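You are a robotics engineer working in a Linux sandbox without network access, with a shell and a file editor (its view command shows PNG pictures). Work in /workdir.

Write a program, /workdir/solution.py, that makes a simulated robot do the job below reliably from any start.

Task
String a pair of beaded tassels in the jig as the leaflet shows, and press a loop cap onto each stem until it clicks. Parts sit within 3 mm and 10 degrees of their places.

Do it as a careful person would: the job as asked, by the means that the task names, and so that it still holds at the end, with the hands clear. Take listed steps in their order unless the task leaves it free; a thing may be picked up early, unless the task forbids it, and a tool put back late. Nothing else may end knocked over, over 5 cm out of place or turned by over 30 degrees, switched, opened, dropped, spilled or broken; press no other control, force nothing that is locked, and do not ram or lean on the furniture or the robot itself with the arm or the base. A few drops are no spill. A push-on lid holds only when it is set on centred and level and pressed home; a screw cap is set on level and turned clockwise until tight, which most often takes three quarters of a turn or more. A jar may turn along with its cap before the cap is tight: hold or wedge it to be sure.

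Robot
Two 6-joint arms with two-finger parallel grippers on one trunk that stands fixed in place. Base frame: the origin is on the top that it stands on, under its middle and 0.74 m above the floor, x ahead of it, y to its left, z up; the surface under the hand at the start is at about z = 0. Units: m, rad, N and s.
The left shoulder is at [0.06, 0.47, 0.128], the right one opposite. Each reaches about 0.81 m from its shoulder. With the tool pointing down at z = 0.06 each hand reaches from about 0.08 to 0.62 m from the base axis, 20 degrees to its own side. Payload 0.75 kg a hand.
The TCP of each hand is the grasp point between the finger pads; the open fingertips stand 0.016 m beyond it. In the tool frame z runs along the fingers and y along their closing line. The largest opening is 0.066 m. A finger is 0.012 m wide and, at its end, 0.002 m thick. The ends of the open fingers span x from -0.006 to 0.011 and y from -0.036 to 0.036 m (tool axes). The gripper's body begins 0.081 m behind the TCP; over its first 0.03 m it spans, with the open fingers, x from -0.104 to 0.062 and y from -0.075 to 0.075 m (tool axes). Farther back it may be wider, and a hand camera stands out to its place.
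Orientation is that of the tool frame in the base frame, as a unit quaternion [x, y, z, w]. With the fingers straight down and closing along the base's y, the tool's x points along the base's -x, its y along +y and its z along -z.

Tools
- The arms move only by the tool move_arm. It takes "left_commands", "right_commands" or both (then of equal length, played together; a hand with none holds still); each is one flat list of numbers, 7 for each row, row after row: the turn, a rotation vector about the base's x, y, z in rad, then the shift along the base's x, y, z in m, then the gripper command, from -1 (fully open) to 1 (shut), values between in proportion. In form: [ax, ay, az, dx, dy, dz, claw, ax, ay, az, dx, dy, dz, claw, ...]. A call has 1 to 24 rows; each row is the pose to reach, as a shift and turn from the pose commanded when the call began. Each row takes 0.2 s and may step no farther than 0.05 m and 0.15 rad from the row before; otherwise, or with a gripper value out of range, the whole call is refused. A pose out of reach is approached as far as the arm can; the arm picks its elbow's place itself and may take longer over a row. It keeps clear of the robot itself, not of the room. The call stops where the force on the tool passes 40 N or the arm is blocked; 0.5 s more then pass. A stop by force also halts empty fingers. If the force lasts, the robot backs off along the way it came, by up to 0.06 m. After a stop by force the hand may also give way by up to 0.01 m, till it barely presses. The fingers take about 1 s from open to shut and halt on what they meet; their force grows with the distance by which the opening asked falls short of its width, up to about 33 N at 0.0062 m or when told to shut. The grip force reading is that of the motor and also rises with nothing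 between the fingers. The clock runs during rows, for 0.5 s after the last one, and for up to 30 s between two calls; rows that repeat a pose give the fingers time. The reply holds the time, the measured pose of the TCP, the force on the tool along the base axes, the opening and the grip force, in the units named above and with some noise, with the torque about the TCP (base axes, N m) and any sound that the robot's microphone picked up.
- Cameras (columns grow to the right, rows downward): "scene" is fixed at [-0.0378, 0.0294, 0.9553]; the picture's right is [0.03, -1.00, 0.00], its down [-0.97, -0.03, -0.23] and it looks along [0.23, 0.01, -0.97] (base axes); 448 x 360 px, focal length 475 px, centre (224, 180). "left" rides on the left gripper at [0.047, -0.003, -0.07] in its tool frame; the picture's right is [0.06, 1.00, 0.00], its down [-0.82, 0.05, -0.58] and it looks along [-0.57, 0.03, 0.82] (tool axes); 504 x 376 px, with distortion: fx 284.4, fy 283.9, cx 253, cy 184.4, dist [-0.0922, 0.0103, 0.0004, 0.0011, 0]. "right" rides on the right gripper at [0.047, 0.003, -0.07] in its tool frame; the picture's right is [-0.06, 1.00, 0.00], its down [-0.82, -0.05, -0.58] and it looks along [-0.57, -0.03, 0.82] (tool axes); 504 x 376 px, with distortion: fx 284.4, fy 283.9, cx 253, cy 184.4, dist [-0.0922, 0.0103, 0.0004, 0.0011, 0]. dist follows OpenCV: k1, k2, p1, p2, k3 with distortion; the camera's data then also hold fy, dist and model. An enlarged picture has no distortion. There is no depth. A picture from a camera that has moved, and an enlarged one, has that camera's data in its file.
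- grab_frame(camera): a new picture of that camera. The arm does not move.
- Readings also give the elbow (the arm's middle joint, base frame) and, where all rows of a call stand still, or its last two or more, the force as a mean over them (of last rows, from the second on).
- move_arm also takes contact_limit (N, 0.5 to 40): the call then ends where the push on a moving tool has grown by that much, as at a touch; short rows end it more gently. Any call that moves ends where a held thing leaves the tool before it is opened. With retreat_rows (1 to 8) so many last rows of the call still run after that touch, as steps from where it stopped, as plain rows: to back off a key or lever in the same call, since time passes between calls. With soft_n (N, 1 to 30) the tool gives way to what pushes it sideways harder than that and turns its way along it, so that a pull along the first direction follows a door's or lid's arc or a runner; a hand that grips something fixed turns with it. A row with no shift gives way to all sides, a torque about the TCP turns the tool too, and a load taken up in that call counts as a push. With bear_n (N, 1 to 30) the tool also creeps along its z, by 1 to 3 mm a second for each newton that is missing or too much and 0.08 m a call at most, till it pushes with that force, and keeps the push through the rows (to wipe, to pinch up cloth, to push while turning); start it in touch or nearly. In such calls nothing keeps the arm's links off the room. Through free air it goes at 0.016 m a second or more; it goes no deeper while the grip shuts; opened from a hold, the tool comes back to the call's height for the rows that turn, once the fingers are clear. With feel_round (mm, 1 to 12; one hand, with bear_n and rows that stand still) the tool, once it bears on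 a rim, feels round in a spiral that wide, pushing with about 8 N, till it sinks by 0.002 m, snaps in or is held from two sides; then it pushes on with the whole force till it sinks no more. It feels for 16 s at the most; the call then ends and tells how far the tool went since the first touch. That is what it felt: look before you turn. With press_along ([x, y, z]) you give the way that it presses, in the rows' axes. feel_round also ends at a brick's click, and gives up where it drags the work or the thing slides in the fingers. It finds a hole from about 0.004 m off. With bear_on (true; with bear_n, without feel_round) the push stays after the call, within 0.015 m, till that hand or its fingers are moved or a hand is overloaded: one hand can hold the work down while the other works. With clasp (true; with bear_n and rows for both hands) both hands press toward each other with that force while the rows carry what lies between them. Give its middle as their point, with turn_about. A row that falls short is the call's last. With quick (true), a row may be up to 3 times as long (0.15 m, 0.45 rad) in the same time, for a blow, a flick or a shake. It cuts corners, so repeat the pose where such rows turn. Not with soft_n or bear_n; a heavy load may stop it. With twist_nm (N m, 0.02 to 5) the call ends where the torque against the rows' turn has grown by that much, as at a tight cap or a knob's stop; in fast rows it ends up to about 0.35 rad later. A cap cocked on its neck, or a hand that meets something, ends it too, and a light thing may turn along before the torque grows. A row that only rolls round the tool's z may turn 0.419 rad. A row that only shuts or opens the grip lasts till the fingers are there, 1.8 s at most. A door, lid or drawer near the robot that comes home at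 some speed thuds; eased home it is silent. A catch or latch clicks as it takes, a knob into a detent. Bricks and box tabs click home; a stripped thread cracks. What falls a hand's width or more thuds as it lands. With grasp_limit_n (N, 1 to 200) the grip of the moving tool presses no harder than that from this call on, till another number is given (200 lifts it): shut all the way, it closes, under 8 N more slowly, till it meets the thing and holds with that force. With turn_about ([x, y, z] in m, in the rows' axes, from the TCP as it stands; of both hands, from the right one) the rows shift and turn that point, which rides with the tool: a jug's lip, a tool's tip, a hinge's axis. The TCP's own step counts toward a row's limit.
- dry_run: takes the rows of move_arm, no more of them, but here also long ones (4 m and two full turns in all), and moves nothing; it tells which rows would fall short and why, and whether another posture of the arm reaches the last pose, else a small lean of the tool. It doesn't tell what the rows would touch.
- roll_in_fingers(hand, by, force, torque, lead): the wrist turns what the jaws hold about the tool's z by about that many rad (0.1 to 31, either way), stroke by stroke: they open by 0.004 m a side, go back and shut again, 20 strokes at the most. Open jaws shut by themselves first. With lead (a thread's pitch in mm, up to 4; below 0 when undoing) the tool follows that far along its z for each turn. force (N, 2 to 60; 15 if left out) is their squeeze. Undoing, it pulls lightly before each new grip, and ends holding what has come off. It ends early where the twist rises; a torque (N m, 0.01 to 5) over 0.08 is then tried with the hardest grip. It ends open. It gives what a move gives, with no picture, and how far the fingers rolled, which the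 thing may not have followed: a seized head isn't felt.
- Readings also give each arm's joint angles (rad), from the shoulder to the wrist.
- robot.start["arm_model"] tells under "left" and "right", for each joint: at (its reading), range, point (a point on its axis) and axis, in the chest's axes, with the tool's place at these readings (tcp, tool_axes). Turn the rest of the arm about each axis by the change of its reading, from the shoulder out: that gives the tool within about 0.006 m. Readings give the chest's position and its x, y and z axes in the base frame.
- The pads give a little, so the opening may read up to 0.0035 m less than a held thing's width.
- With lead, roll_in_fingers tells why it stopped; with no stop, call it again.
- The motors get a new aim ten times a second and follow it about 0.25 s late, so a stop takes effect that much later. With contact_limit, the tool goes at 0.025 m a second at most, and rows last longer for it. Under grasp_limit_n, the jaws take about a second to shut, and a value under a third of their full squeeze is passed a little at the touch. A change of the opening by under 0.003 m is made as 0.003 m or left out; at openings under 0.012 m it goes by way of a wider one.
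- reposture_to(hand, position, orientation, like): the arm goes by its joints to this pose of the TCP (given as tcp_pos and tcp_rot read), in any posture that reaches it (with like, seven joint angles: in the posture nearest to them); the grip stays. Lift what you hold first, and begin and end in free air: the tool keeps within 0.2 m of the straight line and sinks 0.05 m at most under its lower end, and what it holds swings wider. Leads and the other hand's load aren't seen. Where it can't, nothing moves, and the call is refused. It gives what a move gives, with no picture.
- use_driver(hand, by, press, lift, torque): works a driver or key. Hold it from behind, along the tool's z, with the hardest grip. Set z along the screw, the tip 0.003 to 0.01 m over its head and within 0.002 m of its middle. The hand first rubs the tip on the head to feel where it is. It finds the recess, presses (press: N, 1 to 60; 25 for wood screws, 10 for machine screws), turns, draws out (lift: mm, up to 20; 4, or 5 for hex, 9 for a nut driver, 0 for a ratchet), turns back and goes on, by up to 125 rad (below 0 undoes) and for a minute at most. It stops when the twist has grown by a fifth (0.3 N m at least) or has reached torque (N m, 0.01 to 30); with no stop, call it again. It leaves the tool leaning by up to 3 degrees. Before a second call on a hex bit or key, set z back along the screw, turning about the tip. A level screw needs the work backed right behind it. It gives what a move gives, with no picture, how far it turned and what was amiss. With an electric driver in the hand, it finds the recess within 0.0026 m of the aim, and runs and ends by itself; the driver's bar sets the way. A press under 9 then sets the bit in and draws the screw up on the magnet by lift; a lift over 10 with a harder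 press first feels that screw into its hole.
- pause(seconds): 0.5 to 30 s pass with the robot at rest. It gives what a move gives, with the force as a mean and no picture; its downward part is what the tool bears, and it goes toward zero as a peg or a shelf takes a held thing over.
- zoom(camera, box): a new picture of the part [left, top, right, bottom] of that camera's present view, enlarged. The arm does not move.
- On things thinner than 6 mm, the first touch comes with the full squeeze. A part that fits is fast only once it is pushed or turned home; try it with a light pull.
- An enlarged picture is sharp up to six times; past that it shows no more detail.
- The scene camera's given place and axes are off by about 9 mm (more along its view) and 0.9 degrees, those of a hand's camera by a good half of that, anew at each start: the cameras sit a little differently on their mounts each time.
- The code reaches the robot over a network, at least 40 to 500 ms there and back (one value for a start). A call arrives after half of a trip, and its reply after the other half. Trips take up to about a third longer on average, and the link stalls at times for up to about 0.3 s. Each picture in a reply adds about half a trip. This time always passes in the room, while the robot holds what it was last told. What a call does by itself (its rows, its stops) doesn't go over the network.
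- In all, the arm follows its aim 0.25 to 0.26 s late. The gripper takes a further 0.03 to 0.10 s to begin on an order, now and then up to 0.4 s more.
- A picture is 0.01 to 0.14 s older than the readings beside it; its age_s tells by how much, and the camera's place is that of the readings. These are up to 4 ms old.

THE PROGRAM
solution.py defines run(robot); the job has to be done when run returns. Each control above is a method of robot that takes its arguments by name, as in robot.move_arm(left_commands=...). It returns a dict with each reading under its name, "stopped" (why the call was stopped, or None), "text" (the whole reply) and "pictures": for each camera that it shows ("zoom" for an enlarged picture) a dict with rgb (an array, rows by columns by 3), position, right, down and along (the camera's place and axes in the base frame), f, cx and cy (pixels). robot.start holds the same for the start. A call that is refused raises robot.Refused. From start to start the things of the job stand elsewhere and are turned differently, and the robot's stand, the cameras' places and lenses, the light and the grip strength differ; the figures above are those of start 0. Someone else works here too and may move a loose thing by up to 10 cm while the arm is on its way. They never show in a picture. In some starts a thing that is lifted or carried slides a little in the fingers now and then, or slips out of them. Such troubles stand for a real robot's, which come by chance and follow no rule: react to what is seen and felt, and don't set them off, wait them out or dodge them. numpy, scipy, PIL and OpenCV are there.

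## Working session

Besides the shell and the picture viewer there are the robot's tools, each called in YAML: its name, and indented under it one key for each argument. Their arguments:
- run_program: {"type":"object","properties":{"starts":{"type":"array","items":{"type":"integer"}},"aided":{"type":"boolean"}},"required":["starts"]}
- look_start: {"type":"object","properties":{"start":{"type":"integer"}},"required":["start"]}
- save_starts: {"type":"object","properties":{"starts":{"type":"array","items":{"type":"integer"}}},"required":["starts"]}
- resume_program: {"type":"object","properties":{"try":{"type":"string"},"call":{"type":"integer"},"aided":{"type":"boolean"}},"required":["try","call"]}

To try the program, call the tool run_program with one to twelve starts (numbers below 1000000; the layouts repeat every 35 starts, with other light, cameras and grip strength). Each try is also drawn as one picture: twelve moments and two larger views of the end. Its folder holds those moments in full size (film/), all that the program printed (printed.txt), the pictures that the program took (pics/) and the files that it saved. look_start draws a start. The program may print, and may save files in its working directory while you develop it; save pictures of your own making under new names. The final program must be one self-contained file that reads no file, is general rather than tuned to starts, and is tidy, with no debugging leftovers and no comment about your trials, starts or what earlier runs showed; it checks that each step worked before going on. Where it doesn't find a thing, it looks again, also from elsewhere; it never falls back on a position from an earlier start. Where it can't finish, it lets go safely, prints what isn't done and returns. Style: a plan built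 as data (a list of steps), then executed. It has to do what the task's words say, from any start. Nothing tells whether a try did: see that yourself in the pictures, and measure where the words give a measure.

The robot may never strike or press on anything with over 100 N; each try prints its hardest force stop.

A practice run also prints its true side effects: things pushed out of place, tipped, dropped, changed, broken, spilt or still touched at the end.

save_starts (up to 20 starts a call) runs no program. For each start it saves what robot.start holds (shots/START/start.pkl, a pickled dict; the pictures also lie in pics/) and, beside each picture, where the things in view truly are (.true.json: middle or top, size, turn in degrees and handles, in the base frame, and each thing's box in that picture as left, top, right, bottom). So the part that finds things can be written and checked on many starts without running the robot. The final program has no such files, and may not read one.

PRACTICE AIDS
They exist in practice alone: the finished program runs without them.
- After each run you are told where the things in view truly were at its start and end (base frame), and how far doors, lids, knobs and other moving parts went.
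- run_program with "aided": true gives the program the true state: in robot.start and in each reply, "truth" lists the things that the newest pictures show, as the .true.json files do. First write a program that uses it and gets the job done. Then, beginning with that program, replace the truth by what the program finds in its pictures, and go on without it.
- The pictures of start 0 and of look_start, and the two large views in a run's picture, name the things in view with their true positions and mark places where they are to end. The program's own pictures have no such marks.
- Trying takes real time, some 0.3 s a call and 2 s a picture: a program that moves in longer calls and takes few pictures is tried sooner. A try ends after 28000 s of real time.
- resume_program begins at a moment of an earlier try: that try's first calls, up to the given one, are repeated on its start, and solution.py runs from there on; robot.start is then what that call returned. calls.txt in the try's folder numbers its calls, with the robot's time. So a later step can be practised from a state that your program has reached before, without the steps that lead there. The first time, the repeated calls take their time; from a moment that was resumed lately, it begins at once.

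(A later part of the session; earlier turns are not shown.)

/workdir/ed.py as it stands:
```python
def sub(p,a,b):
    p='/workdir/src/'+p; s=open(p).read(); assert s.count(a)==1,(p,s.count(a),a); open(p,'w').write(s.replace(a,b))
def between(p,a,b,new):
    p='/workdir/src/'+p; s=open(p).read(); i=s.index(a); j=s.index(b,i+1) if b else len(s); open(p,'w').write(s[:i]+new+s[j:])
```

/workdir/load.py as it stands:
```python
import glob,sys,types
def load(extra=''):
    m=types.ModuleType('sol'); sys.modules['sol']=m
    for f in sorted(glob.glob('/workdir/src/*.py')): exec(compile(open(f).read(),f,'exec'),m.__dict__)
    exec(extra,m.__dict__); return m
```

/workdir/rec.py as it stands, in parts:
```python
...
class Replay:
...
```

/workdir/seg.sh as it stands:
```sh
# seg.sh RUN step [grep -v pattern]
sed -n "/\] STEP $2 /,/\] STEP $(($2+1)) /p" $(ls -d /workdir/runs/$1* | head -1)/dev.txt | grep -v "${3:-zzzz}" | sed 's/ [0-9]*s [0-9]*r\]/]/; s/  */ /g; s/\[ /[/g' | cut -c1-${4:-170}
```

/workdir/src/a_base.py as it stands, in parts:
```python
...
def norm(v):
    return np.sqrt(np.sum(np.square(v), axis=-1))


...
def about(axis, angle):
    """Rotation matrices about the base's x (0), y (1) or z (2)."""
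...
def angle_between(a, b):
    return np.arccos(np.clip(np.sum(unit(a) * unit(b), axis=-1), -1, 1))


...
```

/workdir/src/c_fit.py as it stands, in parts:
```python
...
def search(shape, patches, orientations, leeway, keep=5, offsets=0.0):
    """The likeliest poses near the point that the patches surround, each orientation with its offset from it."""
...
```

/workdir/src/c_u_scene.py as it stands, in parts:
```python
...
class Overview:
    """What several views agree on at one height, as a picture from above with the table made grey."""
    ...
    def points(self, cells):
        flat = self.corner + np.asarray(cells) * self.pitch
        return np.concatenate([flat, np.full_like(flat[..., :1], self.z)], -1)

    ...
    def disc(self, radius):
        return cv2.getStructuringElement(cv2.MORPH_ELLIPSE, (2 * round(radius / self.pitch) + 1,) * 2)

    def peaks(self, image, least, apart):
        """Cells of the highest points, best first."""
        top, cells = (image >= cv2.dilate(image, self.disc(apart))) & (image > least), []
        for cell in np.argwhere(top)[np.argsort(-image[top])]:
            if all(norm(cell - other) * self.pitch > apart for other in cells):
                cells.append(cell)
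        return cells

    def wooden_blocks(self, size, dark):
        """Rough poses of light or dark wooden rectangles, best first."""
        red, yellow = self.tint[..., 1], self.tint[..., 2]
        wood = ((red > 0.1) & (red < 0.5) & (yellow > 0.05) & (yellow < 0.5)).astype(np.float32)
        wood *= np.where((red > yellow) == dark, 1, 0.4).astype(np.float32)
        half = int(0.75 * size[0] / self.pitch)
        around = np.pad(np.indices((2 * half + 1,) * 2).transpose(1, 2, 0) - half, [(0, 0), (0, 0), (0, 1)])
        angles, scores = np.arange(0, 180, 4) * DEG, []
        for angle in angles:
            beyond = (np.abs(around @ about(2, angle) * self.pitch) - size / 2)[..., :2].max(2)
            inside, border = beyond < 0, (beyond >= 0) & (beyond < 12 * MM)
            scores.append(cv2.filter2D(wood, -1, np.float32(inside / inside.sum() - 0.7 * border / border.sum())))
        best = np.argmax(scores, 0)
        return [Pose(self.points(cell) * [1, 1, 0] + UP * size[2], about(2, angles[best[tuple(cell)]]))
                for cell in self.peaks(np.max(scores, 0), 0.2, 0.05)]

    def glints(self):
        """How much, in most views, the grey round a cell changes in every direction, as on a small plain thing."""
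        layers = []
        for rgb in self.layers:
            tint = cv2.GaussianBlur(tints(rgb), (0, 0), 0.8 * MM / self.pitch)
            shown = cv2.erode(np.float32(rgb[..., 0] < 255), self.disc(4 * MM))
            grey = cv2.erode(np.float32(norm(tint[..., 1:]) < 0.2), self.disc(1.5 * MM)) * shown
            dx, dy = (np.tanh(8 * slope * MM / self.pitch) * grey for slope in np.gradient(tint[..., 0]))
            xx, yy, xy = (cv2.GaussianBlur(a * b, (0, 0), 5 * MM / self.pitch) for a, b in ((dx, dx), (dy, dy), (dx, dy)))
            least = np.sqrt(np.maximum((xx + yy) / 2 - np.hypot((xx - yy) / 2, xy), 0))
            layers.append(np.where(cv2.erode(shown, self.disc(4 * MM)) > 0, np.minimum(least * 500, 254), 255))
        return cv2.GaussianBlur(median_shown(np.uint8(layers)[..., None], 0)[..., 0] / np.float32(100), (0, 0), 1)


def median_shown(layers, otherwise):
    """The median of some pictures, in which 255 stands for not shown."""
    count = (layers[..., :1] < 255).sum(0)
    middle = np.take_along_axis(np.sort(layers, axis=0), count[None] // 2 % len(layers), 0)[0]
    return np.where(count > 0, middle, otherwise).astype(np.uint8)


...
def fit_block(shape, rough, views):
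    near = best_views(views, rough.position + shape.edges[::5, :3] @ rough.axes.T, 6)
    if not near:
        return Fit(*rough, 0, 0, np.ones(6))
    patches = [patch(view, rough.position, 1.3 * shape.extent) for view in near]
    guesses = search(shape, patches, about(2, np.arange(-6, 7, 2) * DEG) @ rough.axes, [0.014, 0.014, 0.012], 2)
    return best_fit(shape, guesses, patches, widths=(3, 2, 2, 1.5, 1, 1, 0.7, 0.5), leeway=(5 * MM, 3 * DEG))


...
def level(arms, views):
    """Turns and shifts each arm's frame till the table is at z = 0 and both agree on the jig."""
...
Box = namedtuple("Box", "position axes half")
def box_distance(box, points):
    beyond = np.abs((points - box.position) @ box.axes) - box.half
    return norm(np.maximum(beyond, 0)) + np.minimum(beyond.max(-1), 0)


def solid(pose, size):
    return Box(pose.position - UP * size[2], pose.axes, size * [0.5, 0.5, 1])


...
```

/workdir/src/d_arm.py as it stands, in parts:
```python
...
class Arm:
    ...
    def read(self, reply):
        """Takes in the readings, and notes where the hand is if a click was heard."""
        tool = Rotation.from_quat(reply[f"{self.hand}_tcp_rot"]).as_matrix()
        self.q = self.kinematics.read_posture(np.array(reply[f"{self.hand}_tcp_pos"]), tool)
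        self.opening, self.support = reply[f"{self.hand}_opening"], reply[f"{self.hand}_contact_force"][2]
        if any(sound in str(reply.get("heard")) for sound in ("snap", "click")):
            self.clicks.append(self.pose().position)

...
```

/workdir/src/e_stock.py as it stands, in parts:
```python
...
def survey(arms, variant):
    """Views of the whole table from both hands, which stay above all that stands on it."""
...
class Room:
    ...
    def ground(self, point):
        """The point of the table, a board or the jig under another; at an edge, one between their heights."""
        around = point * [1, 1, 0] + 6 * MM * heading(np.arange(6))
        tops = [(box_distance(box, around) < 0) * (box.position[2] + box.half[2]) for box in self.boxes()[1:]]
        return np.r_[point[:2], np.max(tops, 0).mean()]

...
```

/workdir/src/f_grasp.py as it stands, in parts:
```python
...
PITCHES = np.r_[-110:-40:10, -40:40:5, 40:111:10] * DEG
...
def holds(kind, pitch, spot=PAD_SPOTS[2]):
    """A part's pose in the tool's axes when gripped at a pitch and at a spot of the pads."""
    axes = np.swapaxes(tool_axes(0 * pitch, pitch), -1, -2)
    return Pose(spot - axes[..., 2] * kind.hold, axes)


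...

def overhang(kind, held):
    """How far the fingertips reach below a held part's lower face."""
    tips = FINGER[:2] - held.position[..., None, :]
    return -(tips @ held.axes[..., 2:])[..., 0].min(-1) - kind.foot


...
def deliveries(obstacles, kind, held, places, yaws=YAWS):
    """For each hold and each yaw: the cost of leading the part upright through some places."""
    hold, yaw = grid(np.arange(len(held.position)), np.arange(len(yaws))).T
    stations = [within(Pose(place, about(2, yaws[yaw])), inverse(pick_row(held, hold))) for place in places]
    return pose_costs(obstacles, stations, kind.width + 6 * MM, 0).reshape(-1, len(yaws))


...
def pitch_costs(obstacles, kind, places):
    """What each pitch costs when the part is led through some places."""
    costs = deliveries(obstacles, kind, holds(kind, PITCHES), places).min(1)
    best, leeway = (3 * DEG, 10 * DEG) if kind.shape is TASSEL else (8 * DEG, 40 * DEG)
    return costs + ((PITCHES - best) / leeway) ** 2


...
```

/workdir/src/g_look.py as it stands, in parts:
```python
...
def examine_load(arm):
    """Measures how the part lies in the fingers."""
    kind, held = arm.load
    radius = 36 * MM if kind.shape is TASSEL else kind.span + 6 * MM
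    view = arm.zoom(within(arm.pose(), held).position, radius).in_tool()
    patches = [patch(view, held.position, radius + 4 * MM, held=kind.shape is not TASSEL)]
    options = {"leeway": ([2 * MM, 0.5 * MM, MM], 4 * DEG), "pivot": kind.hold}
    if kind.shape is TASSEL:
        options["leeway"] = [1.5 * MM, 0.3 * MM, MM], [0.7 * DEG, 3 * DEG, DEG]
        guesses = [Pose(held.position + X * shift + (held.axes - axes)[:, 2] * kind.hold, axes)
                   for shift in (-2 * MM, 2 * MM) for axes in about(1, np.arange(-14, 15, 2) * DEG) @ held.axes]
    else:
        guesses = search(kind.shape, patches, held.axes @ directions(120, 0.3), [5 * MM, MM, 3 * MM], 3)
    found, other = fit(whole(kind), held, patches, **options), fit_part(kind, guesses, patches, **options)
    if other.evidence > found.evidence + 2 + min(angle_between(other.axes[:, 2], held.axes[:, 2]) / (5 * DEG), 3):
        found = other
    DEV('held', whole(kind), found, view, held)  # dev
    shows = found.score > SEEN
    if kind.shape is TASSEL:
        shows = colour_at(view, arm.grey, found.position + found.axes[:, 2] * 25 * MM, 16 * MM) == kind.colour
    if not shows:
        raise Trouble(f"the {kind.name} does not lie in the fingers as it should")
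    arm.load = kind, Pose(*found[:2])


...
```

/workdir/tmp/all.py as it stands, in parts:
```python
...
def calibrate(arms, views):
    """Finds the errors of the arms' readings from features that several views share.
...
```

View /workdir/tmp/m.png

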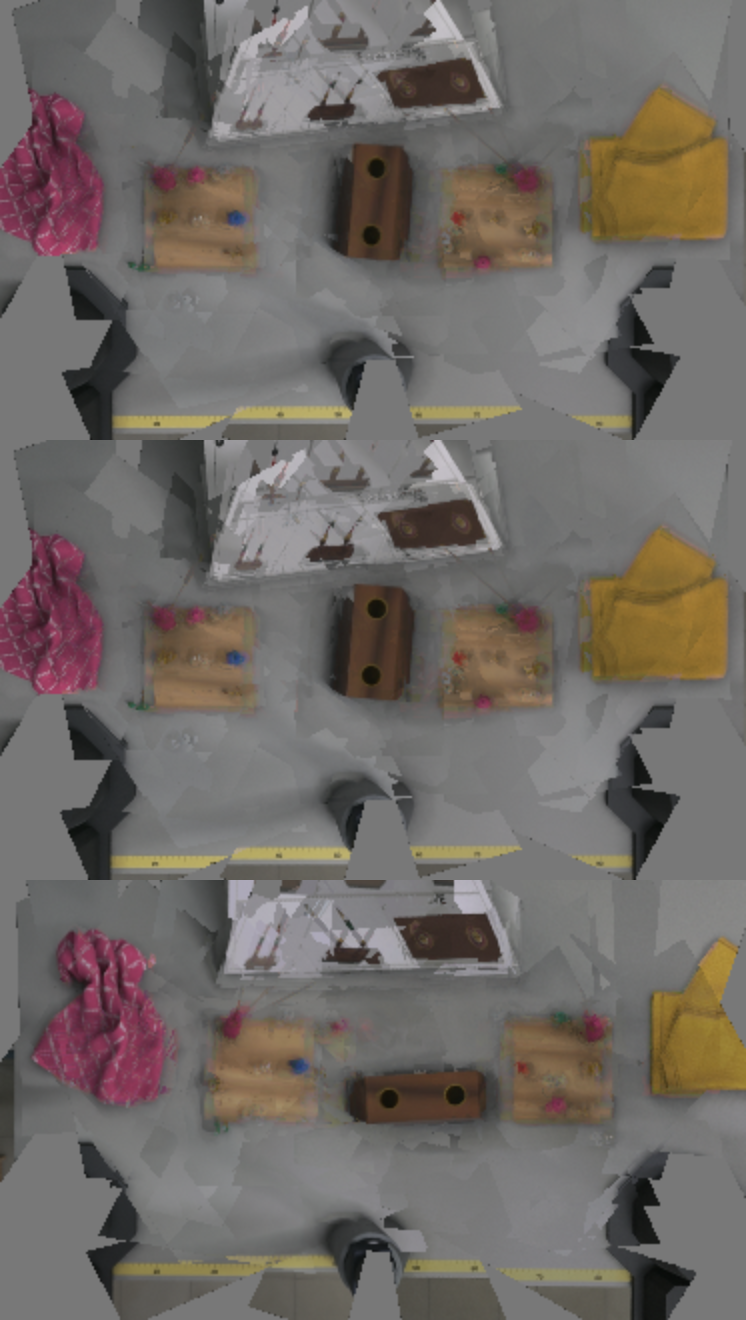

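```bash
cd /workdir && nproc && cat > tmp/e.py <<'EOF'
from ed import *
sub('c_u_scene.py','wood = ((red > 0.1) & (red < 0.5) &','wood = ((red > 0.1) & (red < (0.75 if dark else 0.5)) &')
sub('c_u_scene.py','[0.014, 0.014, 0.012], 2)','[0.032, 0.032, 0.012], 2)')
# tassel out of the camera's sight
sub('f_grasp.py','''    best, leeway = (3 * DEG, 10 * DEG) if kind.shape is TASSEL else (8 * DEG, 40 * DEG)
    return costs + ((PITCHES - best) / leeway) ** 2
''','''    best, leeway = (3 * DEG, 10 * DEG) if kind.shape is TASSEL else (8 * DEG, 40 * DEG)
    return costs + ((PITCHES - best) / leeway) ** 2 + 20 * is_hidden(kind, holds(kind, PITCHES))
''')
sub('f_grasp.py','''    costs = deliveries(obstacles, kind, holds(kind, PITCHES), places).min(1)
''','''    costs = deliveries(obstacles, kind, holds(kind, PITCHES), [places[0] + UP * 12 * MM, places[1]]).min(1)
''')
sub('f_grasp.py','''def overhang(kind, held):''','''def is_hidden(kind, held):
    """A tassel that hangs far off the tool's axis is behind the fingers or out of the picture."""
    return (angle_between(held.axes[..., 2], -UP) > 23 * DEG) & (kind.shape is TASSEL)


def overhang(kind, held):''')
sub('g_look.py','''    kind, held = arm.load
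    radius = 36''','''    kind, held = arm.load
    if is_hidden(kind, held):
        return
    radius = 36''')
EOF
PYTHONPATH=. python3 tmp/e.py; cat > tmp/jig.py <<'EOF'
from load import load
S=load(); from sol import *
import sol,rec,sys,glob,pickle,os
sol.DEV=lambda *a:None
np.set_printoptions(precision=1,suppress=True,linewidth=200)
run=sys.argv[1]; f='tmp/sv_'+run.split('_')[1]+'.pkl'
r=rec.Replay(glob.glob(f'runs/{run}')[0]); arms=[Arm(r,h) for h in HANDS]; models=[a.kinematics for a in arms]
views=survey(arms,0); f,ag=calibrate(models,views); T=[t['centre'] for t in r.start['truth'] if 'jig' in t['name']][0]; s=run
for stage in range(2):
    o=Overview(views,JIG_SIZE[2],3*MM); R=o.wooden_blocks(JIG_SIZE,True)[:4]; F=[fit_block(JIG,x,views) for x in R]; i=np.argsort([-x.score for x in F])
    s+=f' | #{i[0]} {F[i[0]].score:.2f} next {F[i[-1 if len(i)<2 else 1]].score:.2f} rough {(R[i[0]].position-F[i[0]].position)[:2]*1e3} err {(F[i[0]].position-T)[:2]*1e3}'
    if stage==0: level(models,views)
R=Overview(views, BOARD_SIZE[2], 3 * MM).wooden_blocks(BOARD_SIZE, False)[:2]
s+=' boards '+' '.join(f'{fit_block(BOARD,p,views).score:.2f}' for p in R)
print(s)
EOF
export PYTHONPATH=.:$PYTHONPATH OMP_NUM_THREADS=1 OPENBLAS_NUM_THREADS=1; time (ls runs | grep -E '^02[12]_' | xargs -P $(nproc) -n1 python3 tmp/jig.py)
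```

```text
2
021_start50 | #0 0.64 next 0.17 rough [0.2 2. ] err [ 0.8 -1. ] | #0 0.64 next 0.13 rough [0.2 2. ] err [ 0.8 -1. ] boards 0.63 0.64
021_start51 | #1 0.66 next 0.17 rough [-0.3 -1.1] err [ 4.3 -0.9] | #1 0.67 next 0.16 rough [-0.3 -1.1] err [ 4.3 -0.9] boards 0.67 0.68
021_start58 | #0 0.61 next 0.15 rough [ 1.5 -1. ] err [3.5 1. ] | #0 0.62 next 0.16 rough [ 1.5 -1.1] err [3.5 1.1] boards 0.64 0.60
021_start6 | #0 0.65 next 0.18 rough [ 0.7 -5.1] err [-1.7 -0.9] | #0 0.65 next 0.19 rough [0.6 0.8] err [-1.6 -0.8] boards 0.69 0.65
021_start60 | #0 0.58 next 0.17 rough [-2.4 -2. ] err [-2.6  1. ] | #0 0.58 next 0.15 rough [-2.4 -1.9] err [-2.6  0.9] boards 0.65 0.63
021_start61 | #1 0.58 next 0.18 rough [1.6 0.5] err [1.4 7.5] | #1 0.62 next 0.21 rough [1.7 0.6] err [1.3 7.4] boards 0.67 0.70
021_start62 | #0 0.65 next 0.21 rough [ 0.  -2.6] err [-4.   0.6] | #0 0.64 next 0.22 rough [-0.   0.3] err [-4.   0.7] boards 0.68 0.69
021_start66 | #0 0.61 next 0.15 rough [-0.4 -3.8] err [-0.6 -2.2] | #1 0.62 next 0.15 rough [-0.5 -0.8] err [-0.5 -2.2] boards 0.61 0.67
022_start37 | #1 0.62 next 0.16 rough [ -1.  -11.5] err [4.  0.5] | #1 0.62 next 0.18 rough [ -1.1 -14.4] err [4.1 0.4] boards 0.63 0.72
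022_start39 | #0 0.66 next 0.17 rough [1.9 0.8] err [0.1 1.2] | #0 0.65 next 0.16 rough [-1.1  0.8] err [0.1 1.2] boards 0.65 0.54
022_start40 | #1 0.68 next 0.19 rough [-0.4 -4.2] err [ 7.4 -1.8] | #1 0.68 next 0.19 rough [-0.5 -7.2] err [ 7.5 -1.8] boards 0.65 0.72
022_start42 | #0 0.57 next 0.16 rough [ 1.4 -1.1] err [-5.4  0.1] | #0 0.57 next 0.21 rough [1.2 1.8] err [-5.2  0.2] boards 0.70 0.64
022_start43 | #0 0.64 next 0.16 rough [-0.7 -0.1] err [-0.3  3.1] | #0 0.63 next 0.20 rough [-0.7 -0.1] err [-0.3  3.1] boards 0.70 0.71
022_start44 | #1 0.71 next 0.18 rough [ 0.6 -1.2] err [ 4.4 -2.8] | #1 0.70 next 0.18 rough [ 0.7 -1.2] err [ 4.3 -2.8] boards 0.70 0.64
022_start45 | #1 0.66 next 0.18 rough [ -1.1 -19.5] err [ 0.1 -1.5] | #1 0.66 next 0.17 rough [ -1.2 -22.5] err [ 0.2 -1.5] boards 0.65 0.59
022_start46 | #0 0.50 next 0.18 rough [-0.2 -0. ] err [ 2.2 -4. ] | #0 0.60 next 0.19 rough [-0.3 -0.1] err [ 2.3 -3.9] boards 0.66 0.68
022_start48 | #0 0.57 next 0.18 rough [-0.7 -2.3] err [-0.3 -2.7] | #1 0.60 next 0.17 rough [-0.7  0.6] err [-0.3 -2.6] boards 0.61 0.62
022_start49 | #0 0.64 next 0.20 rough [ 0.6 -6.5] err [-0.6 -0.5] | #0 0.63 next 0.20 rough [-2.4 32.7] err [-0.6 -0.7] boards 0.62 0.68
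022_start51 | #1 0.66 next 0.16 rough [ 0.2 -1.8] err [ 3.8 -0.2] | #1 0.66 next 0.16 rough [0.2 1.3] err [ 3.8 -0.3] boards 0.68 0.67
022_start53 | #0 0.63 next 0.16 rough [0.3 0. ] err [0.7 1. ] | #0 0.64 next 0.17 rough [0.2 0.1] err [0.8 0.9] boards 0.65 0.70
real	6m49.707s
user	6m54.875s
sys	0m19.085s
```

```bash
cd /workdir && cat > tmp/jig2.py <<'EOF'
from load import load
S=load(); from sol import *
import sol,rec,sys,glob,pickle,os
sol.DEV=lambda *a:None
np.set_printoptions(precision=2,suppress=True,linewidth=200)
ims=[]
for run in sys.argv[1:]:
    r=rec.Replay(glob.glob(f'runs/{run}')[0]); arms=[Arm(r,h) for h in HANDS]; models=[a.kinematics for a in arms]
    views=survey(arms,0); f,ag=calibrate(models,views); T=[t for t in r.start['truth'] if 'jig' in t['name']][0]
    o=Overview(views,JIG_SIZE[2],3*MM); box=solid(Pose(np.array(T['centre'][:2]+[.04]),about(2,T['yaw']*DEG)),JIG_SIZE)
    ins=box_distance(box,o.ground*[1,1,0])<-.005; print(run,np.percentile(o.tint[ins],[10,30,50,70,90],axis=0).T)
    red, yellow = o.tint[..., 1], o.tint[..., 2]
    wood = ((red > 0.1) & (red < 0.75) & (yellow > 0.05) & (yellow < 0.5))*np.where((red > yellow), 1, 0.4)
    ims.append(np.hstack([median_shown(o.layers,120)[::-1,::-1,::-1],np.dstack([np.uint8(wood*255)[::-1,::-1]]*3)]))
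cv2.imwrite('tmp/m.png',np.vstack(ims))
EOF
PYTHONPATH=.:$PYTHONPATH python3 tmp/jig2.py 022_start45 022_start49 022_start37
```

```text
022_start45 [[-1.52 -0.83 -0.72 -0.67 -0.64]
 [ 0.17  0.27  0.3   0.32  0.34]
 [ 0.19  0.24  0.27  0.31  0.44]]
022_start49 [[-1.69 -0.83 -0.72 -0.68 -0.65]
 [ 0.17  0.28  0.32  0.34  0.37]
 [ 0.19  0.25  0.27  0.31  0.45]]
022_start37 [[-1.48 -0.81 -0.72 -0.67 -0.63]
 [ 0.18  0.28  0.31  0.33  0.35]
 [ 0.2   0.25  0.28  0.31  0.45]]
```

View /workdir/tmp/m.png

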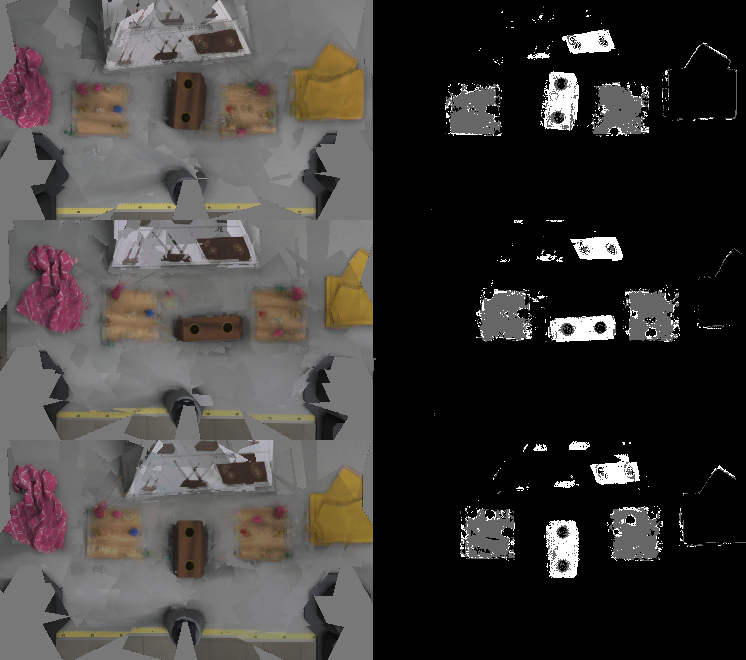

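```bash
cd /workdir && cat > tmp/e.py <<'EOF'
from ed import *
sub('c_u_scene.py','wood = ((red > 0.1) & (red < (0.75 if dark else 0.5)) &','wood = ((red > 0.1) & (red < 0.5) &')
sub('c_u_scene.py','''        wood *= np.where((red > yellow) == dark, 1, 0.4).astype(np.float32)
''','''        wood *= np.where((red > yellow) == dark, 1, 0.4).astype(np.float32)
        wood = cv2.GaussianBlur(wood, (0, 0), 12 * MM / self.pitch)
''')
EOF
PYTHONPATH=. python3 tmp/e.py; export PYTHONPATH=.:$PYTHONPATH OMP_NUM_THREADS=1 OPENBLAS_NUM_THREADS=1; time (echo 022_start45 022_start49 022_start37 022_start46 022_start40 021_start61 022_start42 022_start53| xargs -P 2 -n1 python3 tmp/jig.py); sh seg.sh 022_start46 14 xxx 200 | head -30
```

```text
022_start49 | #1 0.63 next 0.20 rough [-2.3 32.8] err [-0.7 -0.8] | #1 0.63 next 0.20 rough [-2.3 32.9] err [-0.7 -0.9] boards 0.61 0.67
022_start45 | #1 0.67 next 0.17 rough [  4.9 -19.5] err [ 0.1 -1.5] | #1 0.66 next 0.17 rough [  4.8 -22.5] err [ 0.2 -1.5] boards 0.64 0.59
022_start37 | #1 0.62 next 0.16 rough [ -1.  -11.5] err [4.  0.5] | #1 0.20 next 0.18 rough [ -8.4 -21.7] err [ 5.4 10.7] boards 0.63 0.72
022_start46 | #1 0.51 next 0.18 rough [ 2.8 -0. ] err [ 2.2 -4. ] | #1 0.60 next 0.19 rough [-0.3 -0.1] err [ 2.3 -3.9] boards 0.67 0.70
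022_start40 | #1 0.68 next 0.18 rough [-0.4 -4.2] err [ 7.4 -1.8] | #1 0.24 next 0.19 rough [-2.5 -1. ] err [ 6.5 -8. ] boards 0.66 0.72
022_start42 | #1 0.59 next 0.16 rough [  4.3 -10.1] err [-5.3  0.1] | #1 0.59 next 0.16 rough [  4.1 -10.1] err [-5.1  0.1] boards 0.71 0.64
022_start53 | #0 0.63 next 0.16 rough [0.3 3. ] err [0.7 1. ] | #0 0.64 next 0.14 rough [0.1 3.1] err [0.9 0.9] boards 0.66 0.70
[433] STEP 14 set the loop cap on 1
[433] pick loop cap [252.2 -230.7 13.9] known False right direct True cost 1.9
[435] examine loop cap #124 0.51 at [250.1 -232.1 14.3] moved [-2.1 -1.4 0.4] tilt 2 [] {'bell ': -1, 'loop ': 24} 1 brass
[435] pick loop cap [250.1 -232.1 14.3] known True right direct True cost 1.8
[438] grasp miss [-0.8 -1.2 0. ] cost 1.8 jaws 24 tilt 0 pitch 0 spot [4. 0. 12.5]
[439] shut opening 12.2 force 26.5 
[441] held loop cap #125 0.34 at [5. 0.3 12.8] moved [0.4 -1. 0.2] turned 3 pitch 2 roll 2 
[441] TROUBLE the loop cap does not lie in the fingers as it should
[451] put down loop cap [120.7 -219.1 12.1]
[451] pick loop cap [120.7 -219.1 12.1] known False right direct True cost 0.6
[453] examine loop cap #126 0.60 at [118.4 -220.1 6.9] moved [-2.4 -1. -5.2] tilt 4 [] {'loop ': 32} 1 brass
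[453] pick loop cap [118.4 -220.1 6.9] known True right direct True cost 1.7
[455] grasp miss [0.2 -0.2 -0.8] cost 1.7 jaws 24 tilt 5 pitch 5 spot [4. 0. 12.5]
[456] shut opening 12.0 force 26.7 
[458] held loop cap #127 0.51 at [3.1 -0.2 9.7] moved [-0.3 -0.1 -0.7] turned 2 pitch 7 roll -1 
[460] target rod #128 0.59 at [222.1 -67.6 177.9] moved [-0.8 -1.1 0. ] tilt 0 brass
[462] target rod #129 0.65 at [222. -67.5 177.9] moved [-0.8 -1.1 0. ] tilt 0 plain
[462] crossing [222.1 -67.5 177.9] [0.]
[464] held loop cap #130 0.60 at [3.4 -0.2 9.4] moved [0.3 -0. -0.3] turned 1 pitch 6 roll -1 
[466] hover miss [-0.4 0.2 1.3] F [0.5, -0.5, 1.7] op 12.0 
[467] down miss [0.2 1.2 2.1] F [1.9, 6.1, 13.4] op 12.0 
[468] held loop cap #131 0.57 at [3.4 -0.2 9.3] moved [0. 0. -0.1] turned 0 pitch 6 roll -1 
[471] target loop cap #132 0.56 at [221.9 -67.3 177.6] moved [-0.1 0.2 0.2] tilt 1 loop 133 brass
[471] done [('drum', 1, 1, 135, 0), ('stone', 1, 1, 119, 0), ('pearl', 1, 2, 162, 0)]
[471] STEP 15 turn the loop and press the cap home 1Traceback (most recent call last):
  File "/workdir/tmp/jig.py", line 12, in <module>
    if stage==0: level(models,views)
                 ~~~~~^^^^^^^^^^^^^^
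  File "/workdir/src/c_u_scene.py", line 105, in level
    jig, motions = find_jig(views), []
                   ~~~~~~~~^^^^^^^
  File "/workdir/src/c_u_scene.py", line 98, in find_jig
    raise Trouble("the jig is not to be seen")
sol.Trouble: the jig is not to be seen

real	1m28.051s
user	2m39.899s
sys	0m6.365s
```

```bash
cd /workdir && cat > tmp/e.py <<'EOF'
from ed import *
sub('c_u_scene.py','''        wood = cv2.GaussianBlur(wood, (0, 0), 12 * MM / self.pitch)
''','''        wood = cv2.morphologyEx(wood, cv2.MORPH_CLOSE, self.disc(15 * MM * dark))
''')
EOF
PYTHONPATH=. python3 tmp/e.py; export PYTHONPATH=.:$PYTHONPATH OMP_NUM_THREADS=1 OPENBLAS_NUM_THREADS=1; time (ls runs | grep -E '^02[12]_' | xargs -P 2 -n1 python3 tmp/jig.py)
```

```text
021_start50 | #0 0.64 next 0.14 rough [0.2 2. ] err [ 0.8 -1. ] | #0 0.64 next 0.13 rough [0.2 2. ] err [ 0.8 -1. ] boards 0.63 0.64
021_start51 | #1 0.67 next 0.17 rough [-0.3  1.9] err [ 4.3 -0.9] | #1 0.67 next 0.16 rough [-0.3  1.9] err [ 4.3 -0.9] boards 0.67 0.67
021_start6 | #0 0.64 next 0.17 rough [-5.4 16. ] err [-1.6 -1. ] | #0 0.64 next 0.18 rough [-5.6 16. ] err [-1.4 -1. ] boards 0.68 0.66
021_start58 | #0 0.61 next 0.15 rough [ 1.5 -1. ] err [3.5 1. ] | #0 0.62 next 0.16 rough [1.5 1.9] err [3.5 1.1] boards 0.64 0.60
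021_start60 | #1 0.58 next 0.17 rough [-2.4 -5. ] err [-2.6  1. ] | #1 0.58 next 0.18 rough [-2.4 -4.9] err [-2.6  0.9] boards 0.65 0.63
021_start61 | #2 0.59 next 0.15 rough [1.6 3.6] err [1.4 7.4] | #1 0.60 next 0.13 rough [ -7.2 -14.2] err [1.2 7.2] boards 0.67 0.71
021_start62 | #0 0.65 next 0.21 rough [ 0.  -2.6] err [-4.   0.6] | #0 0.64 next 0.20 rough [-0.   0.3] err [-4.   0.7] boards 0.68 0.69
021_start66 | #0 0.61 next 0.17 rough [-0.4 -3.8] err [-0.6 -2.2] | #0 0.62 next 0.16 rough [-0.5 -0.8] err [-0.5 -2.2] boards 0.61 0.67
022_start37 | #0 0.60 next 0.17 rough [ -0.8 -14.9] err [3.8 0.9] | #1 0.61 next 0.17 rough [ -0.9 -14.7] err [3.9 0.7] boards 0.64 0.72
022_start39 | #0 0.66 next 0.19 rough [1.9 0.8] err [0.1 1.2] | #0 0.65 next 0.16 rough [-1.1  0.8] err [0.1 1.2] boards 0.65 0.54
022_start40 | #1 0.68 next 0.19 rough [-0.4 -4.2] err [ 7.4 -1.8] | #1 0.68 next 0.19 rough [-0.5 -7.2] err [ 7.5 -1.8] boards 0.65 0.72
022_start42 | #0 0.57 next 0.19 rough [1.3 1.9] err [-5.3  0.1] | #0 0.60 next 0.18 rough [ 10.2 -22.2] err [-5.2  0.2] boards 0.69 0.64
022_start43 | #0 0.64 next 0.19 rough [-0.7 -0.1] err [-0.3  3.1] | #0 0.63 next 0.20 rough [-0.7 -0.1] err [-0.3  3.1] boards 0.70 0.71
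022_start44 | #1 0.71 next 0.18 rough [ 6.7 10.7] err [ 4.3 -2.7] | #1 0.71 next 0.18 rough [ 3.7 13.7] err [ 4.3 -2.7] boards 0.69 0.64
022_start45 | #1 0.66 next 0.17 rough [ -1.1 -19.5] err [ 0.1 -1.5] | #1 0.66 next 0.17 rough [ -1.2 -22.5] err [ 0.2 -1.5] boards 0.65 0.59
022_start46 | #2 0.49 next 0.18 rough [-2.9  3.6] err [ 1.9 -4.6] | #1 0.60 next 0.18 rough [-0.   0.5] err [ 2.  -4.5] boards 0.67 0.68
022_start48 | #1 0.57 next 0.18 rough [-0.7 -2.3] err [-0.3 -2.7] | #1 0.59 next 0.17 rough [-0.7 -5.4] err [-0.3 -2.6] boards 0.61 0.62
022_start49 | #0 0.63 next 0.20 rough [-2.3 32.8] err [-0.7 -0.8] | #0 0.64 next 0.20 rough [-2.2 27. ] err [-0.8 -1. ] boards 0.61 0.68
022_start51 | #1 0.66 next 0.15 rough [0.2 1.2] err [ 3.8 -0.2] | #1 0.66 next 0.16 rough [0.2 1.3] err [ 3.8 -0.3] boards 0.67 0.66
022_start53 | #0 0.63 next 0.16 rough [0.3 0. ] err [0.7 1. ] | #0 0.64 next 0.16 rough [0.2 0.1] err [0.8 0.9] boards 0.65 0.70
real	3m31.073s
user	6m37.030s
sys	0m14.902s
```

```bash
cd /workdir && cat > tmp/e.py <<'EOF'
from ed import *
sub('c_u_scene.py','''        wood = cv2.morphologyEx(wood, cv2.MORPH_CLOSE, self.disc(15 * MM * dark))
''','')
between('c_u_scene.py','''        best = np.argmax(scores, 0)''','''    def glints(''','''        best, poses = np.argmax(scores, 0), []
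        for cell in self.peaks(np.max(scores, 0), 0.2, 0.05):
            axes = about(2, angles[best[tuple(cell)]])
            near = box_distance(Box(self.points(cell), axes, size / 2), self.ground) < 30 * MM
            middle = np.average(self.ground[near], axis=0, weights=wood[near] ** 3)
            poses.append(Pose(np.r_[middle[:2], size[2]], axes))
        return poses

''')
sub('c_u_scene.py','[0.032, 0.032, 0.012], 2)','[0.027, 0.027, 0.012], 2)')
EOF
PYTHONPATH=. python3 tmp/e.py; export PYTHONPATH=.:$PYTHONPATH OMP_NUM_THREADS=1 OPENBLAS_NUM_THREADS=1; time (ls runs | grep -E '^02[12]_' | xargs -P 2 -n1 python3 tmp/jig.py)
```

```text
021_start50 | #0 0.64 next 0.14 rough [1.2 3.5] err [ 0.8 -1. ] | #0 0.64 next 0.16 rough [2.4 4.9] err [ 0.8 -1. ] boards 0.64 0.64
021_start51 | #1 0.66 next 0.14 rough [-0.9 -8.3] err [ 4.3 -0.9] | #1 0.66 next 0.14 rough [-0.6 -7.8] err [ 4.3 -0.9] boards 0.68 0.67
021_start58 | #0 0.61 next 0.16 rough [ 2.6 -3.5] err [3.5 1. ] | #0 0.61 next 0.16 rough [ 2.8 -3.9] err [3.5 1. ] boards 0.60 0.64
021_start6 | #0 0.65 next 0.15 rough [ 0.  -0.9] err [-1.7 -0.9] | #0 0.65 next 0.18 rough [-1.3 -0.5] err [-1.6 -0.8] boards 0.68 0.65
021_start61 | #1 0.58 next 0.17 rough [-3.2 -3.7] err [1.4 7.5] | #1 0.62 next 0.18 rough [-1.3 -4.7] err [1.4 7.3] boards 0.65 0.71
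021_start60 | #0 0.58 next 0.16 rough [1.2 5. ] err [-2.6  1. ] | #0 0.58 next 0.16 rough [0.4 5.1] err [-2.6  0.9] boards 0.65 0.63
021_start62 | #0 0.65 next 0.20 rough [ 7.3 -0.5] err [-4.   0.6] | #0 0.64 next 0.19 rough [6.7 1.1] err [-4.   0.7] boards 0.69 0.68
021_start66 | #0 0.61 next 0.23 rough [ 1.2 -3.4] err [-0.6 -2.2] | #0 0.62 next 0.20 rough [ 2.5 -1.8] err [-0.5 -2.2] boards 0.61 0.67
022_start37 | #1 0.61 next 0.19 rough [ 1.8 -2.3] err [4.  0.6] | #1 0.63 next 0.18 rough [ 0.6 -2.1] err [4.2 0.6] boards 0.63 0.72
022_start39 | #0 0.65 next 0.17 rough [-0.9  2.5] err [0.1 1.2] | #0 0.65 next 0.17 rough [-1.   2.6] err [0.1 1.3] boards 0.66 0.54
022_start40 | #1 0.68 next 0.18 rough [2.6 0.5] err [ 7.5 -1.8] | #1 0.68 next 0.17 rough [2.6 1.3] err [ 7.5 -1.8] boards 0.73 0.65
022_start42 | #0 0.58 next 0.17 rough [ 2.5 -6.1] err [-5.4  0.2] | #0 0.59 next 0.18 rough [ 2.4 -6.3] err [-5.2  0.2] boards 0.70 0.64
022_start44 | #1 0.71 next 0.17 rough [2.5 2.6] err [ 4.3 -2.8] | #1 0.71 next 0.20 rough [1.7 4.7] err [ 4.3 -2.8] boards 0.70 0.64
022_start43 | #0 0.64 next 0.20 rough [1.8 2.6] err [-0.3  3.1] | #0 0.65 next 0.20 rough [3.8 3.1] err [-0.3  3.2] boards 0.69 0.71
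022_start45 | #1 0.67 next 0.17 rough [ 2.1 -6.6] err [ 0.1 -1.5] | #1 0.66 next 0.17 rough [ 1.8 -7.7] err [ 0.2 -1.5] boards 0.65 0.59
022_start46 | #0 0.50 next 0.18 rough [0.7 2.2] err [ 2.2 -3.9] | #0 0.60 next 0.19 rough [ 1. -0.] err [ 2.2 -3.7] boards 0.67 0.69
022_start48 | #0 0.58 next 0.18 rough [ 0.6 -3.1] err [-0.3 -2.8] | #1 0.60 next 0.18 rough [-0.1 -2.5] err [-0.3 -2.6] boards 0.62 0.62
022_start49 | #0 0.67 next 0.21 rough [-0.2  4.1] err [-0.7 -0.9] | #0 0.65 next 0.21 rough [-0.7  9.7] err [-0.6 -0.9] boards 0.61 0.68
022_start51 | #1 0.66 next 0.17 rough [-0.8 -7.8] err [ 3.8 -0.2] | #1 0.67 next 0.13 rough [-0.2 -7.5] err [ 3.8 -0.2] boards 0.67 0.66
022_start53 | #0 0.64 next 0.17 rough [0.5 2.1] err [0.7 1. ] | #0 0.64 next 0.16 rough [2.1 3.3] err [0.8 1. ] boards 0.66 0.69
real	3m18.930s
user	6m15.084s
sys	0m13.775s
```

```bash
cd /workdir && grep -h "\] held" runs/02[12]*/dev.txt | grep -v tassel | awk '{n=$5; if ($5=="pearl") s=$7; else s=$8; print n, s}' | sort -k1,1 -k2,2n | awk '{c[$1]++; if(c[$1]<=8) a[$1]=a[$1]" "$2} END{for(k in a) print k, c[k], a[k]}'; echo; grep -h "\] examine" runs/02[12]*/dev.txt | awk '{n=$5; if ($5=="pearl"||$5=="tassel") s=$7; else s=$8; print n, s}' | sort -k1,1 -k2,2n | awk '{c[$1]++; if(c[$1]<=10) a[$1]=a[$1]" "$2} END{for(k in a) print k, c[k], a[k]}'; echo; grep -h "\] target" runs/02[12]*/dev.txt | awk '{n=$5; if ($5=="pearl"||$5=="rod"||$5=="socket") s=$7; else s=$8; print n, s}' | sort -k1,1 -k2,2n | awk '{c[$1]++; if(c[$1]<=12) a[$1]=a[$1]" "$2} END{for(k in a) print k, c[k], a[k]}'; for x in "37 10" "51 14" "53 12" "53 13"; do set -- $x; sh seg.sh 022_start$1 $2 'held\|target\|down\|hover\|crossing' 170 | head -12; done
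```

```text
silk 155  0.56 0.56 0.57 0.57 0.57 0.58 0.58 0.58
bell 158  0.40 0.40 0.42 0.42 0.43 0.44 0.44 0.44
drum 165  0.55 0.56 0.58 0.59 0.59 0.59 0.59 0.59
loop 109  0.34 0.49 0.50 0.50 0.51 0.51 0.51 0.52
pearl 148  0.51 0.52 0.53 0.54 0.54 0.54 0.54 0.54
stone 307  0.39 0.42 0.45 0.49 0.49 0.50 0.52 0.52

silk 45  0.63 0.65 0.68 0.70 0.71 0.71 0.72 0.72 0.73 0.73
bell 52  0.19 0.44 0.49 0.49 0.49 0.49 0.49 0.50 0.50 0.50
tassel 54  0.41 0.45 0.46 0.47 0.47 0.48 0.49 0.49 0.49 0.49
drum 77  0.02 0.60 0.63 0.63 0.64 0.66 0.67 0.68 0.69 0.69
loop 99  0.33 0.44 0.45 0.49 0.51 0.51 0.53 0.57 0.57 0.58
pearl 58  0.06 0.61 0.62 0.63 0.63 0.63 0.65 0.66 0.67 0.67
stone 114  0.18 0.37 0.40 0.41 0.43 0.46 0.51 0.52 0.55 0.55

silk 38  0.60 0.61 0.62 0.62 0.63 0.63 0.63 0.63 0.63 0.63 0.63 0.64
rod 629  0.00 0.00 0.10 0.13 0.26 0.29 0.41 0.41 0.43 0.43 0.44 0.44
bell 38  0.43 0.44 0.46 0.47 0.47 0.48 0.48 0.49 0.49 0.49 0.50 0.50
socket 82  0.58 0.59 0.59 0.59 0.59 0.59 0.60 0.61 0.61 0.61 0.62 0.62
drum 37  0.68 0.69 0.69 0.70 0.70 0.70 0.71 0.71 0.71 0.71 0.71 0.71
loop 144  0.44 0.48 0.50 0.51 0.51 0.52 0.52 0.53 0.53 0.53 0.54 0.54
pearl 36  0.57 0.57 0.57 0.58 0.59 0.61 0.61 0.61 0.61 0.62 0.62 0.62
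stone 74  0.49 0.50 0.50 0.51 0.52 0.52 0.52 0.52 0.53 0.54 0.54 0.54
[303] STEP 10 set the stone spacer in place 1
[303] pick stone spacer [215. -184.9 7.2] known False right direct True cost 3.7
[305] examine stone spacer #85 0.41 at [218.6 -189.9 6.9] moved [3.7 -5. -0.3] tilt 66 [] {'stone': 14, 'pearl': -1} 1 plain
[305] pick stone spacer [218.5 -191.9 7.3] known False right direct True cost 11.0
[307] examine stone spacer #86 0.18 at [217.4 -202.3 9. ] moved [-1.1 -10.4 1.7] tilt 68 [] {'stone': 5, 'pearl': -8} 2 plain
[347] stock jig [251.1 -11.4 40. ] yaw 0 off [4.1 0.6 0. ] spare(307,150)1.0 loop (236,172)0.9 stone(208,-107)0.9 loop (241,-241)0.9 pearl(310,-317)0.8 stone(186,255)0.8 
[347] pick stone spacer [208.4 -106.8 2.6] known False right direct True cost 8.1
[350] examine stone spacer #87 0.59 at [208.4 -106.9 5.2] moved [0.1 -0.2 2.5] tilt 1 [('stone', 1, -1, 0, 0)] {'stone': 35, 'pearl': 11} 1 plain
[350] pick stone spacer [208.4 -106.9 5.2] known True right direct True cost 2.8
[353] grasp miss [-0.6 -0.3 -0.7] cost 2.8 jaws 30 tilt 0 pitch 0 spot [4. 0. 12.5]
[354] shut opening 16.7 force 24.2 
[376] done [('stone', 0, 1, 120, 0), ('drum', 0, 1, 135, 0), ('stone', 0, 0, 151, 0)]
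[429] STEP 14 set the loop cap on 1
[429] pick loop cap [236.4 -111.2 5.5] known False right direct True cost 14.4
[432] examine loop cap #122 0.33 at [233.3 -111.8 6.5] moved [-3.1 -0.5 1. ] tilt 87 [('loop', -1, 1, 0, 90)] {'bell ': 3, 'loop ': 7} 1 brass
[472] stock jig [324.8 -60.2 39.9] yaw 178 off [3.8 -0.2 0. ] spare(308,151)1.0 spare(301,-171)0.7 loop (236,-111)0.7 stone(434,-244)0.6 stone(248,-94)0.5 loop (238,111)0
[472] pick loop cap [238.3 110.8 5.6] known False right direct True cost 3.6
[474] examine loop cap #123 0.61 at [237.9 109.2 7.8] moved [-0.4 -1.6 2.2] tilt 71 [('loop', -1, 6, 2, 71)] {'bell ': 8, 'loop ': 35} 1 brass
[474] pick loop cap [237.9 109. 8. ] known False right direct True cost 8.2
[476] examine loop cap #124 0.67 at [237.7 109.4 7.6] moved [-0.2 0.4 -0.4] tilt 71 [('loop', -1, 5, 2, 71)] {'bell ': -1, 'loop ': 72} 2 brass
[476] pick loop cap [237.7 109.4 7.6] known True left direct True cost 7.3
[479] examine loop cap #125 0.69 at [237.8 112.2 7.6] moved [0.1 2.8 0.1] tilt 70 [('loop', -1, 3, 2, 71)] {'loop ': 35} 3 brass
[479] pick loop cap [237.8 112.2 7.6] known True left direct True cost 3.9
[483] grasp miss [-0.1 -0.8 0.6] cost 3.9 jaws 24 tilt 10 pitch 60 spot [4. 0. 12.5]
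[347] STEP 12 set the pearl in place 0
[347] pick pearl [81. 312.7 6.8] known False left direct True cost 1.7
[349] examine pearl #102 0.74 at [81.3 313. 6.9] moved [0.3 0.3 0.1] tilt 0 [('pearl', 2, 0, 0, 0)] {'stone': 15, 'pearl': 44} 1 plain
[349] pick pearl [81.3 313. 6.9] known True left direct True cost 1.7
[354] grasp miss [0. 0.6 -0.9] cost 1.7 jaws 28 tilt 0 pitch 0 spot [4. 0. 12.5]
[355] shut opening 0.0 force 6.9 
[357] pick pearl [192.8 -238.6 7. ] known True right direct True cost 4.0
[360] examine pearl #103 0.72 at [193.1 -238.1 7. ] moved [0.3 0.4 0.1] tilt 0 [('pearl', -2, 2, 0, 180)] {'pearl': 44} 2 plain
[360] pick pearl [193.1 -238.1 7. ] known True right direct True cost 3.1
[362] examine pearl #104 0.75 at [193.3 -238. 7.1] moved [0.2 0.2 0. ] tilt 0 [('pearl', -2, 2, 0, 180)] {'pearl': 44} 3 plain
[362] pick pearl [193.3 -238. 7.1] known True right direct True cost 3.0
[364] grasp miss [-0.5 -0.3 -0.8] cost 3.0 jaws 28 tilt 25 pitch 25 spot [4. 0. 12.5]
[382] STEP 13 set the pearl in place 1
[382] pick pearl [138.6 3.2 19.7] known False right direct False cost inf
[385] examine stone spacer #112 0.37 at [133.3 9.7 36.1] moved [-5.3 6.5 16.4] tilt 83 [] {'stone': 9, 'pearl': 6} 1 plain
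[385] pick pearl [137.7 9.7 35.2] known False left direct False cost inf
[387] examine stone spacer #113 0.40 at [142.4 8.4 45.8] moved [4.7 -1.3 10.6] tilt 81 [] {'stone': 5, 'pearl': -1} 2 plain
[387] pick pearl [81.3 313. 6.9] known False left direct True cost 5.7
[389] examine pearl #114 0.06 at [71.3 319.5 8.5] moved [-10.1 6.4 1.6] tilt 81 [] {'pearl': -11} 1 plain
[429] stock jig [192.8 69.7 39.8] yaw 29 off [0.8 0.7 0. ] spare(252,252)1.0 loop (281,192)0.9 pearl(131,272)0.9 loop (255,-127)0.9 spare(257,-72)0.9 stone(143,0)0.5 ston
[429] pick pearl [130.8 271.7 6.4] known False left direct True cost 5.8
[431] examine pearl #115 0.74 at [131.4 272. 6.6] moved [0.5 0.4 0.2] tilt 0 [('pearl', 1, 0, 0, 0)] {'stone': 17, 'pearl': 46} 1 plain
[431] pick pearl [131.4 272. 6.6] known True left direct True cost 1.7
[433] grasp miss [-0.4 0.9 0.5] cost 1.7 jaws 28 tilt 0 pitch 0 spot [4. 0. 12.5]
```

```bash
cd /workdir && cat > tmp/sl.py <<'EOF'
import glob,re,numpy as np,sys
for d in sorted(sum((glob.glob(f'runs/{a}*') for a in sys.argv[1:]),[])):
    L=open(d+'/dev.txt').read().splitlines(); prev=''
    for i,l in enumerate(L):
        if '] held' in l:
            m=np.array(re.search(r'moved \[(.*?)\]',l)[1].split(),float); t=float(re.search(r'turned (\S+)',l)[1])
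            first='shut' in L[i-1]
            if (np.linalg.norm(m)>(3.2 if first else 1.8) or t>(12 if first else 5)): print(d[9:],'FIRST' if first else L[i-1].split('] ')[1][:8],l[:130])
EOF
python3 tmp/sl.py 021 022
```

```text
start50 down mis [338 500s 882r] held stone spacer #93 0.59 at [ 3.  -0.1 14.8] moved [-0.6 -0.1  2.2] turned 2 pitch 11 roll 1 
start51 FIRST [47 88s 256r] held tassel #2 0.24 at [-7.3 -0.2 92.8] moved [ 3.1 -1.9  0.3] turned 4 pitch 6 roll 1 
start58 held tas [93 141s 358r] held tassel #16 0.40 at [-5.4 -0.5 93.1] moved [ 3.  -0.6 -2.5] turned 3 pitch 5 roll 0 
start58 down mis [107 154s 380r] held tassel #21 0.35 at [-7.8  0.1 93.5] moved [-1.7  0.1  1.5] turned 1 pitch 8 roll -0 
start58 held tas [109 156s 383r] held tassel #22 0.42 at [-5.8 -0.5 92.4] moved [ 2.  -0.5 -1.1] turned 2 pitch 6 roll 0 
start60 down mis [399 565s 1027r] held stone spacer #108 0.45 at [ 1.3  0.3 13.3] moved [-1.9  0.3  0.7] turned 21 pitch -30 roll 2 
start60 crossing [405 570s 1038r] held stone spacer #111 0.62 at [ 3.5  0.3 11.2] moved [ 2.1  0.  -2.1] turned 61 pitch -91 roll 0 
start62 crossing [83 145s 343r] held tassel #13 0.30 at [-15.4   0.5  92.5] moved [4.3 0.  0.9] turned 1 pitch 14 roll -0 
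start66 FIRST [289 482s 840r] held stone spacer #65 0.64 at [ 4.3  0.4 14.1] moved [ 2.7 -1.5  1. ] turned 7 pitch 41 roll -4 
start66 crossing [320 527s 922r] held drum bead #76 0.71 at [ 5.   0.1 12.3] moved [ 0.4 -0.1  2.3] turned 1 pitch -1 roll 0 
start39 FIRST [47 98s 339r] held tassel #2 0.28 at [ 1.3  0.8 95. ] moved [4.7 0.2 0.6] turned 6 pitch -1 roll -0 
start39 crossing [53 106s 355r] held tassel #5 0.32 at [-5.   0.2 95.4] moved [-6.3 -0.6  0.4] turned 5 pitch 5 roll -0 
start43 FIRST [231 390s 812r] held stone spacer #59 0.65 at [-3.9 -0.4 11. ] moved [-5.4  0.9 -0.5] turned 13 pitch 27 roll 5 
start44 FIRST [73 158s 417r] held tassel #10 0.27 at [-22.3   0.8  91.5] moved [2.9 0.5 2. ] turned 3 pitch 17 roll -1 
start44 down mis [109 227s 515r] held tassel #17 0.33 at [-23.2   0.2  89. ] moved [ 1.7 -0.2 -0.6] turned 1 pitch 20 roll -0 
start44 crossing [319 645s 1186r] held drum bead #83 0.78 at [ 5.3 -0.2 11.8] moved [-0.8  0.2  2.1] turned 1 pitch 24 roll -0 
start46 crossing [420 725s 1461r] held pearl #120 0.58 at [ 3.6 -0.2  9.6] moved [ 0.2 -0.2 -0.5] turned 20 pitch -20 roll 5 
start51 FIRST [53 100s 352r] held tassel #4 0.27 at [-15.2  -1.7  92.1] moved [ 3.2 -0.3 -0.4] turned 1 pitch 14 roll 1 
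start51 crossing [59 108s 367r] held tassel #7 0.30 at [-17.8   0.1  90.7] moved [-2.6  1.9 -1.4] turned 4 pitch 18 roll -1 
```

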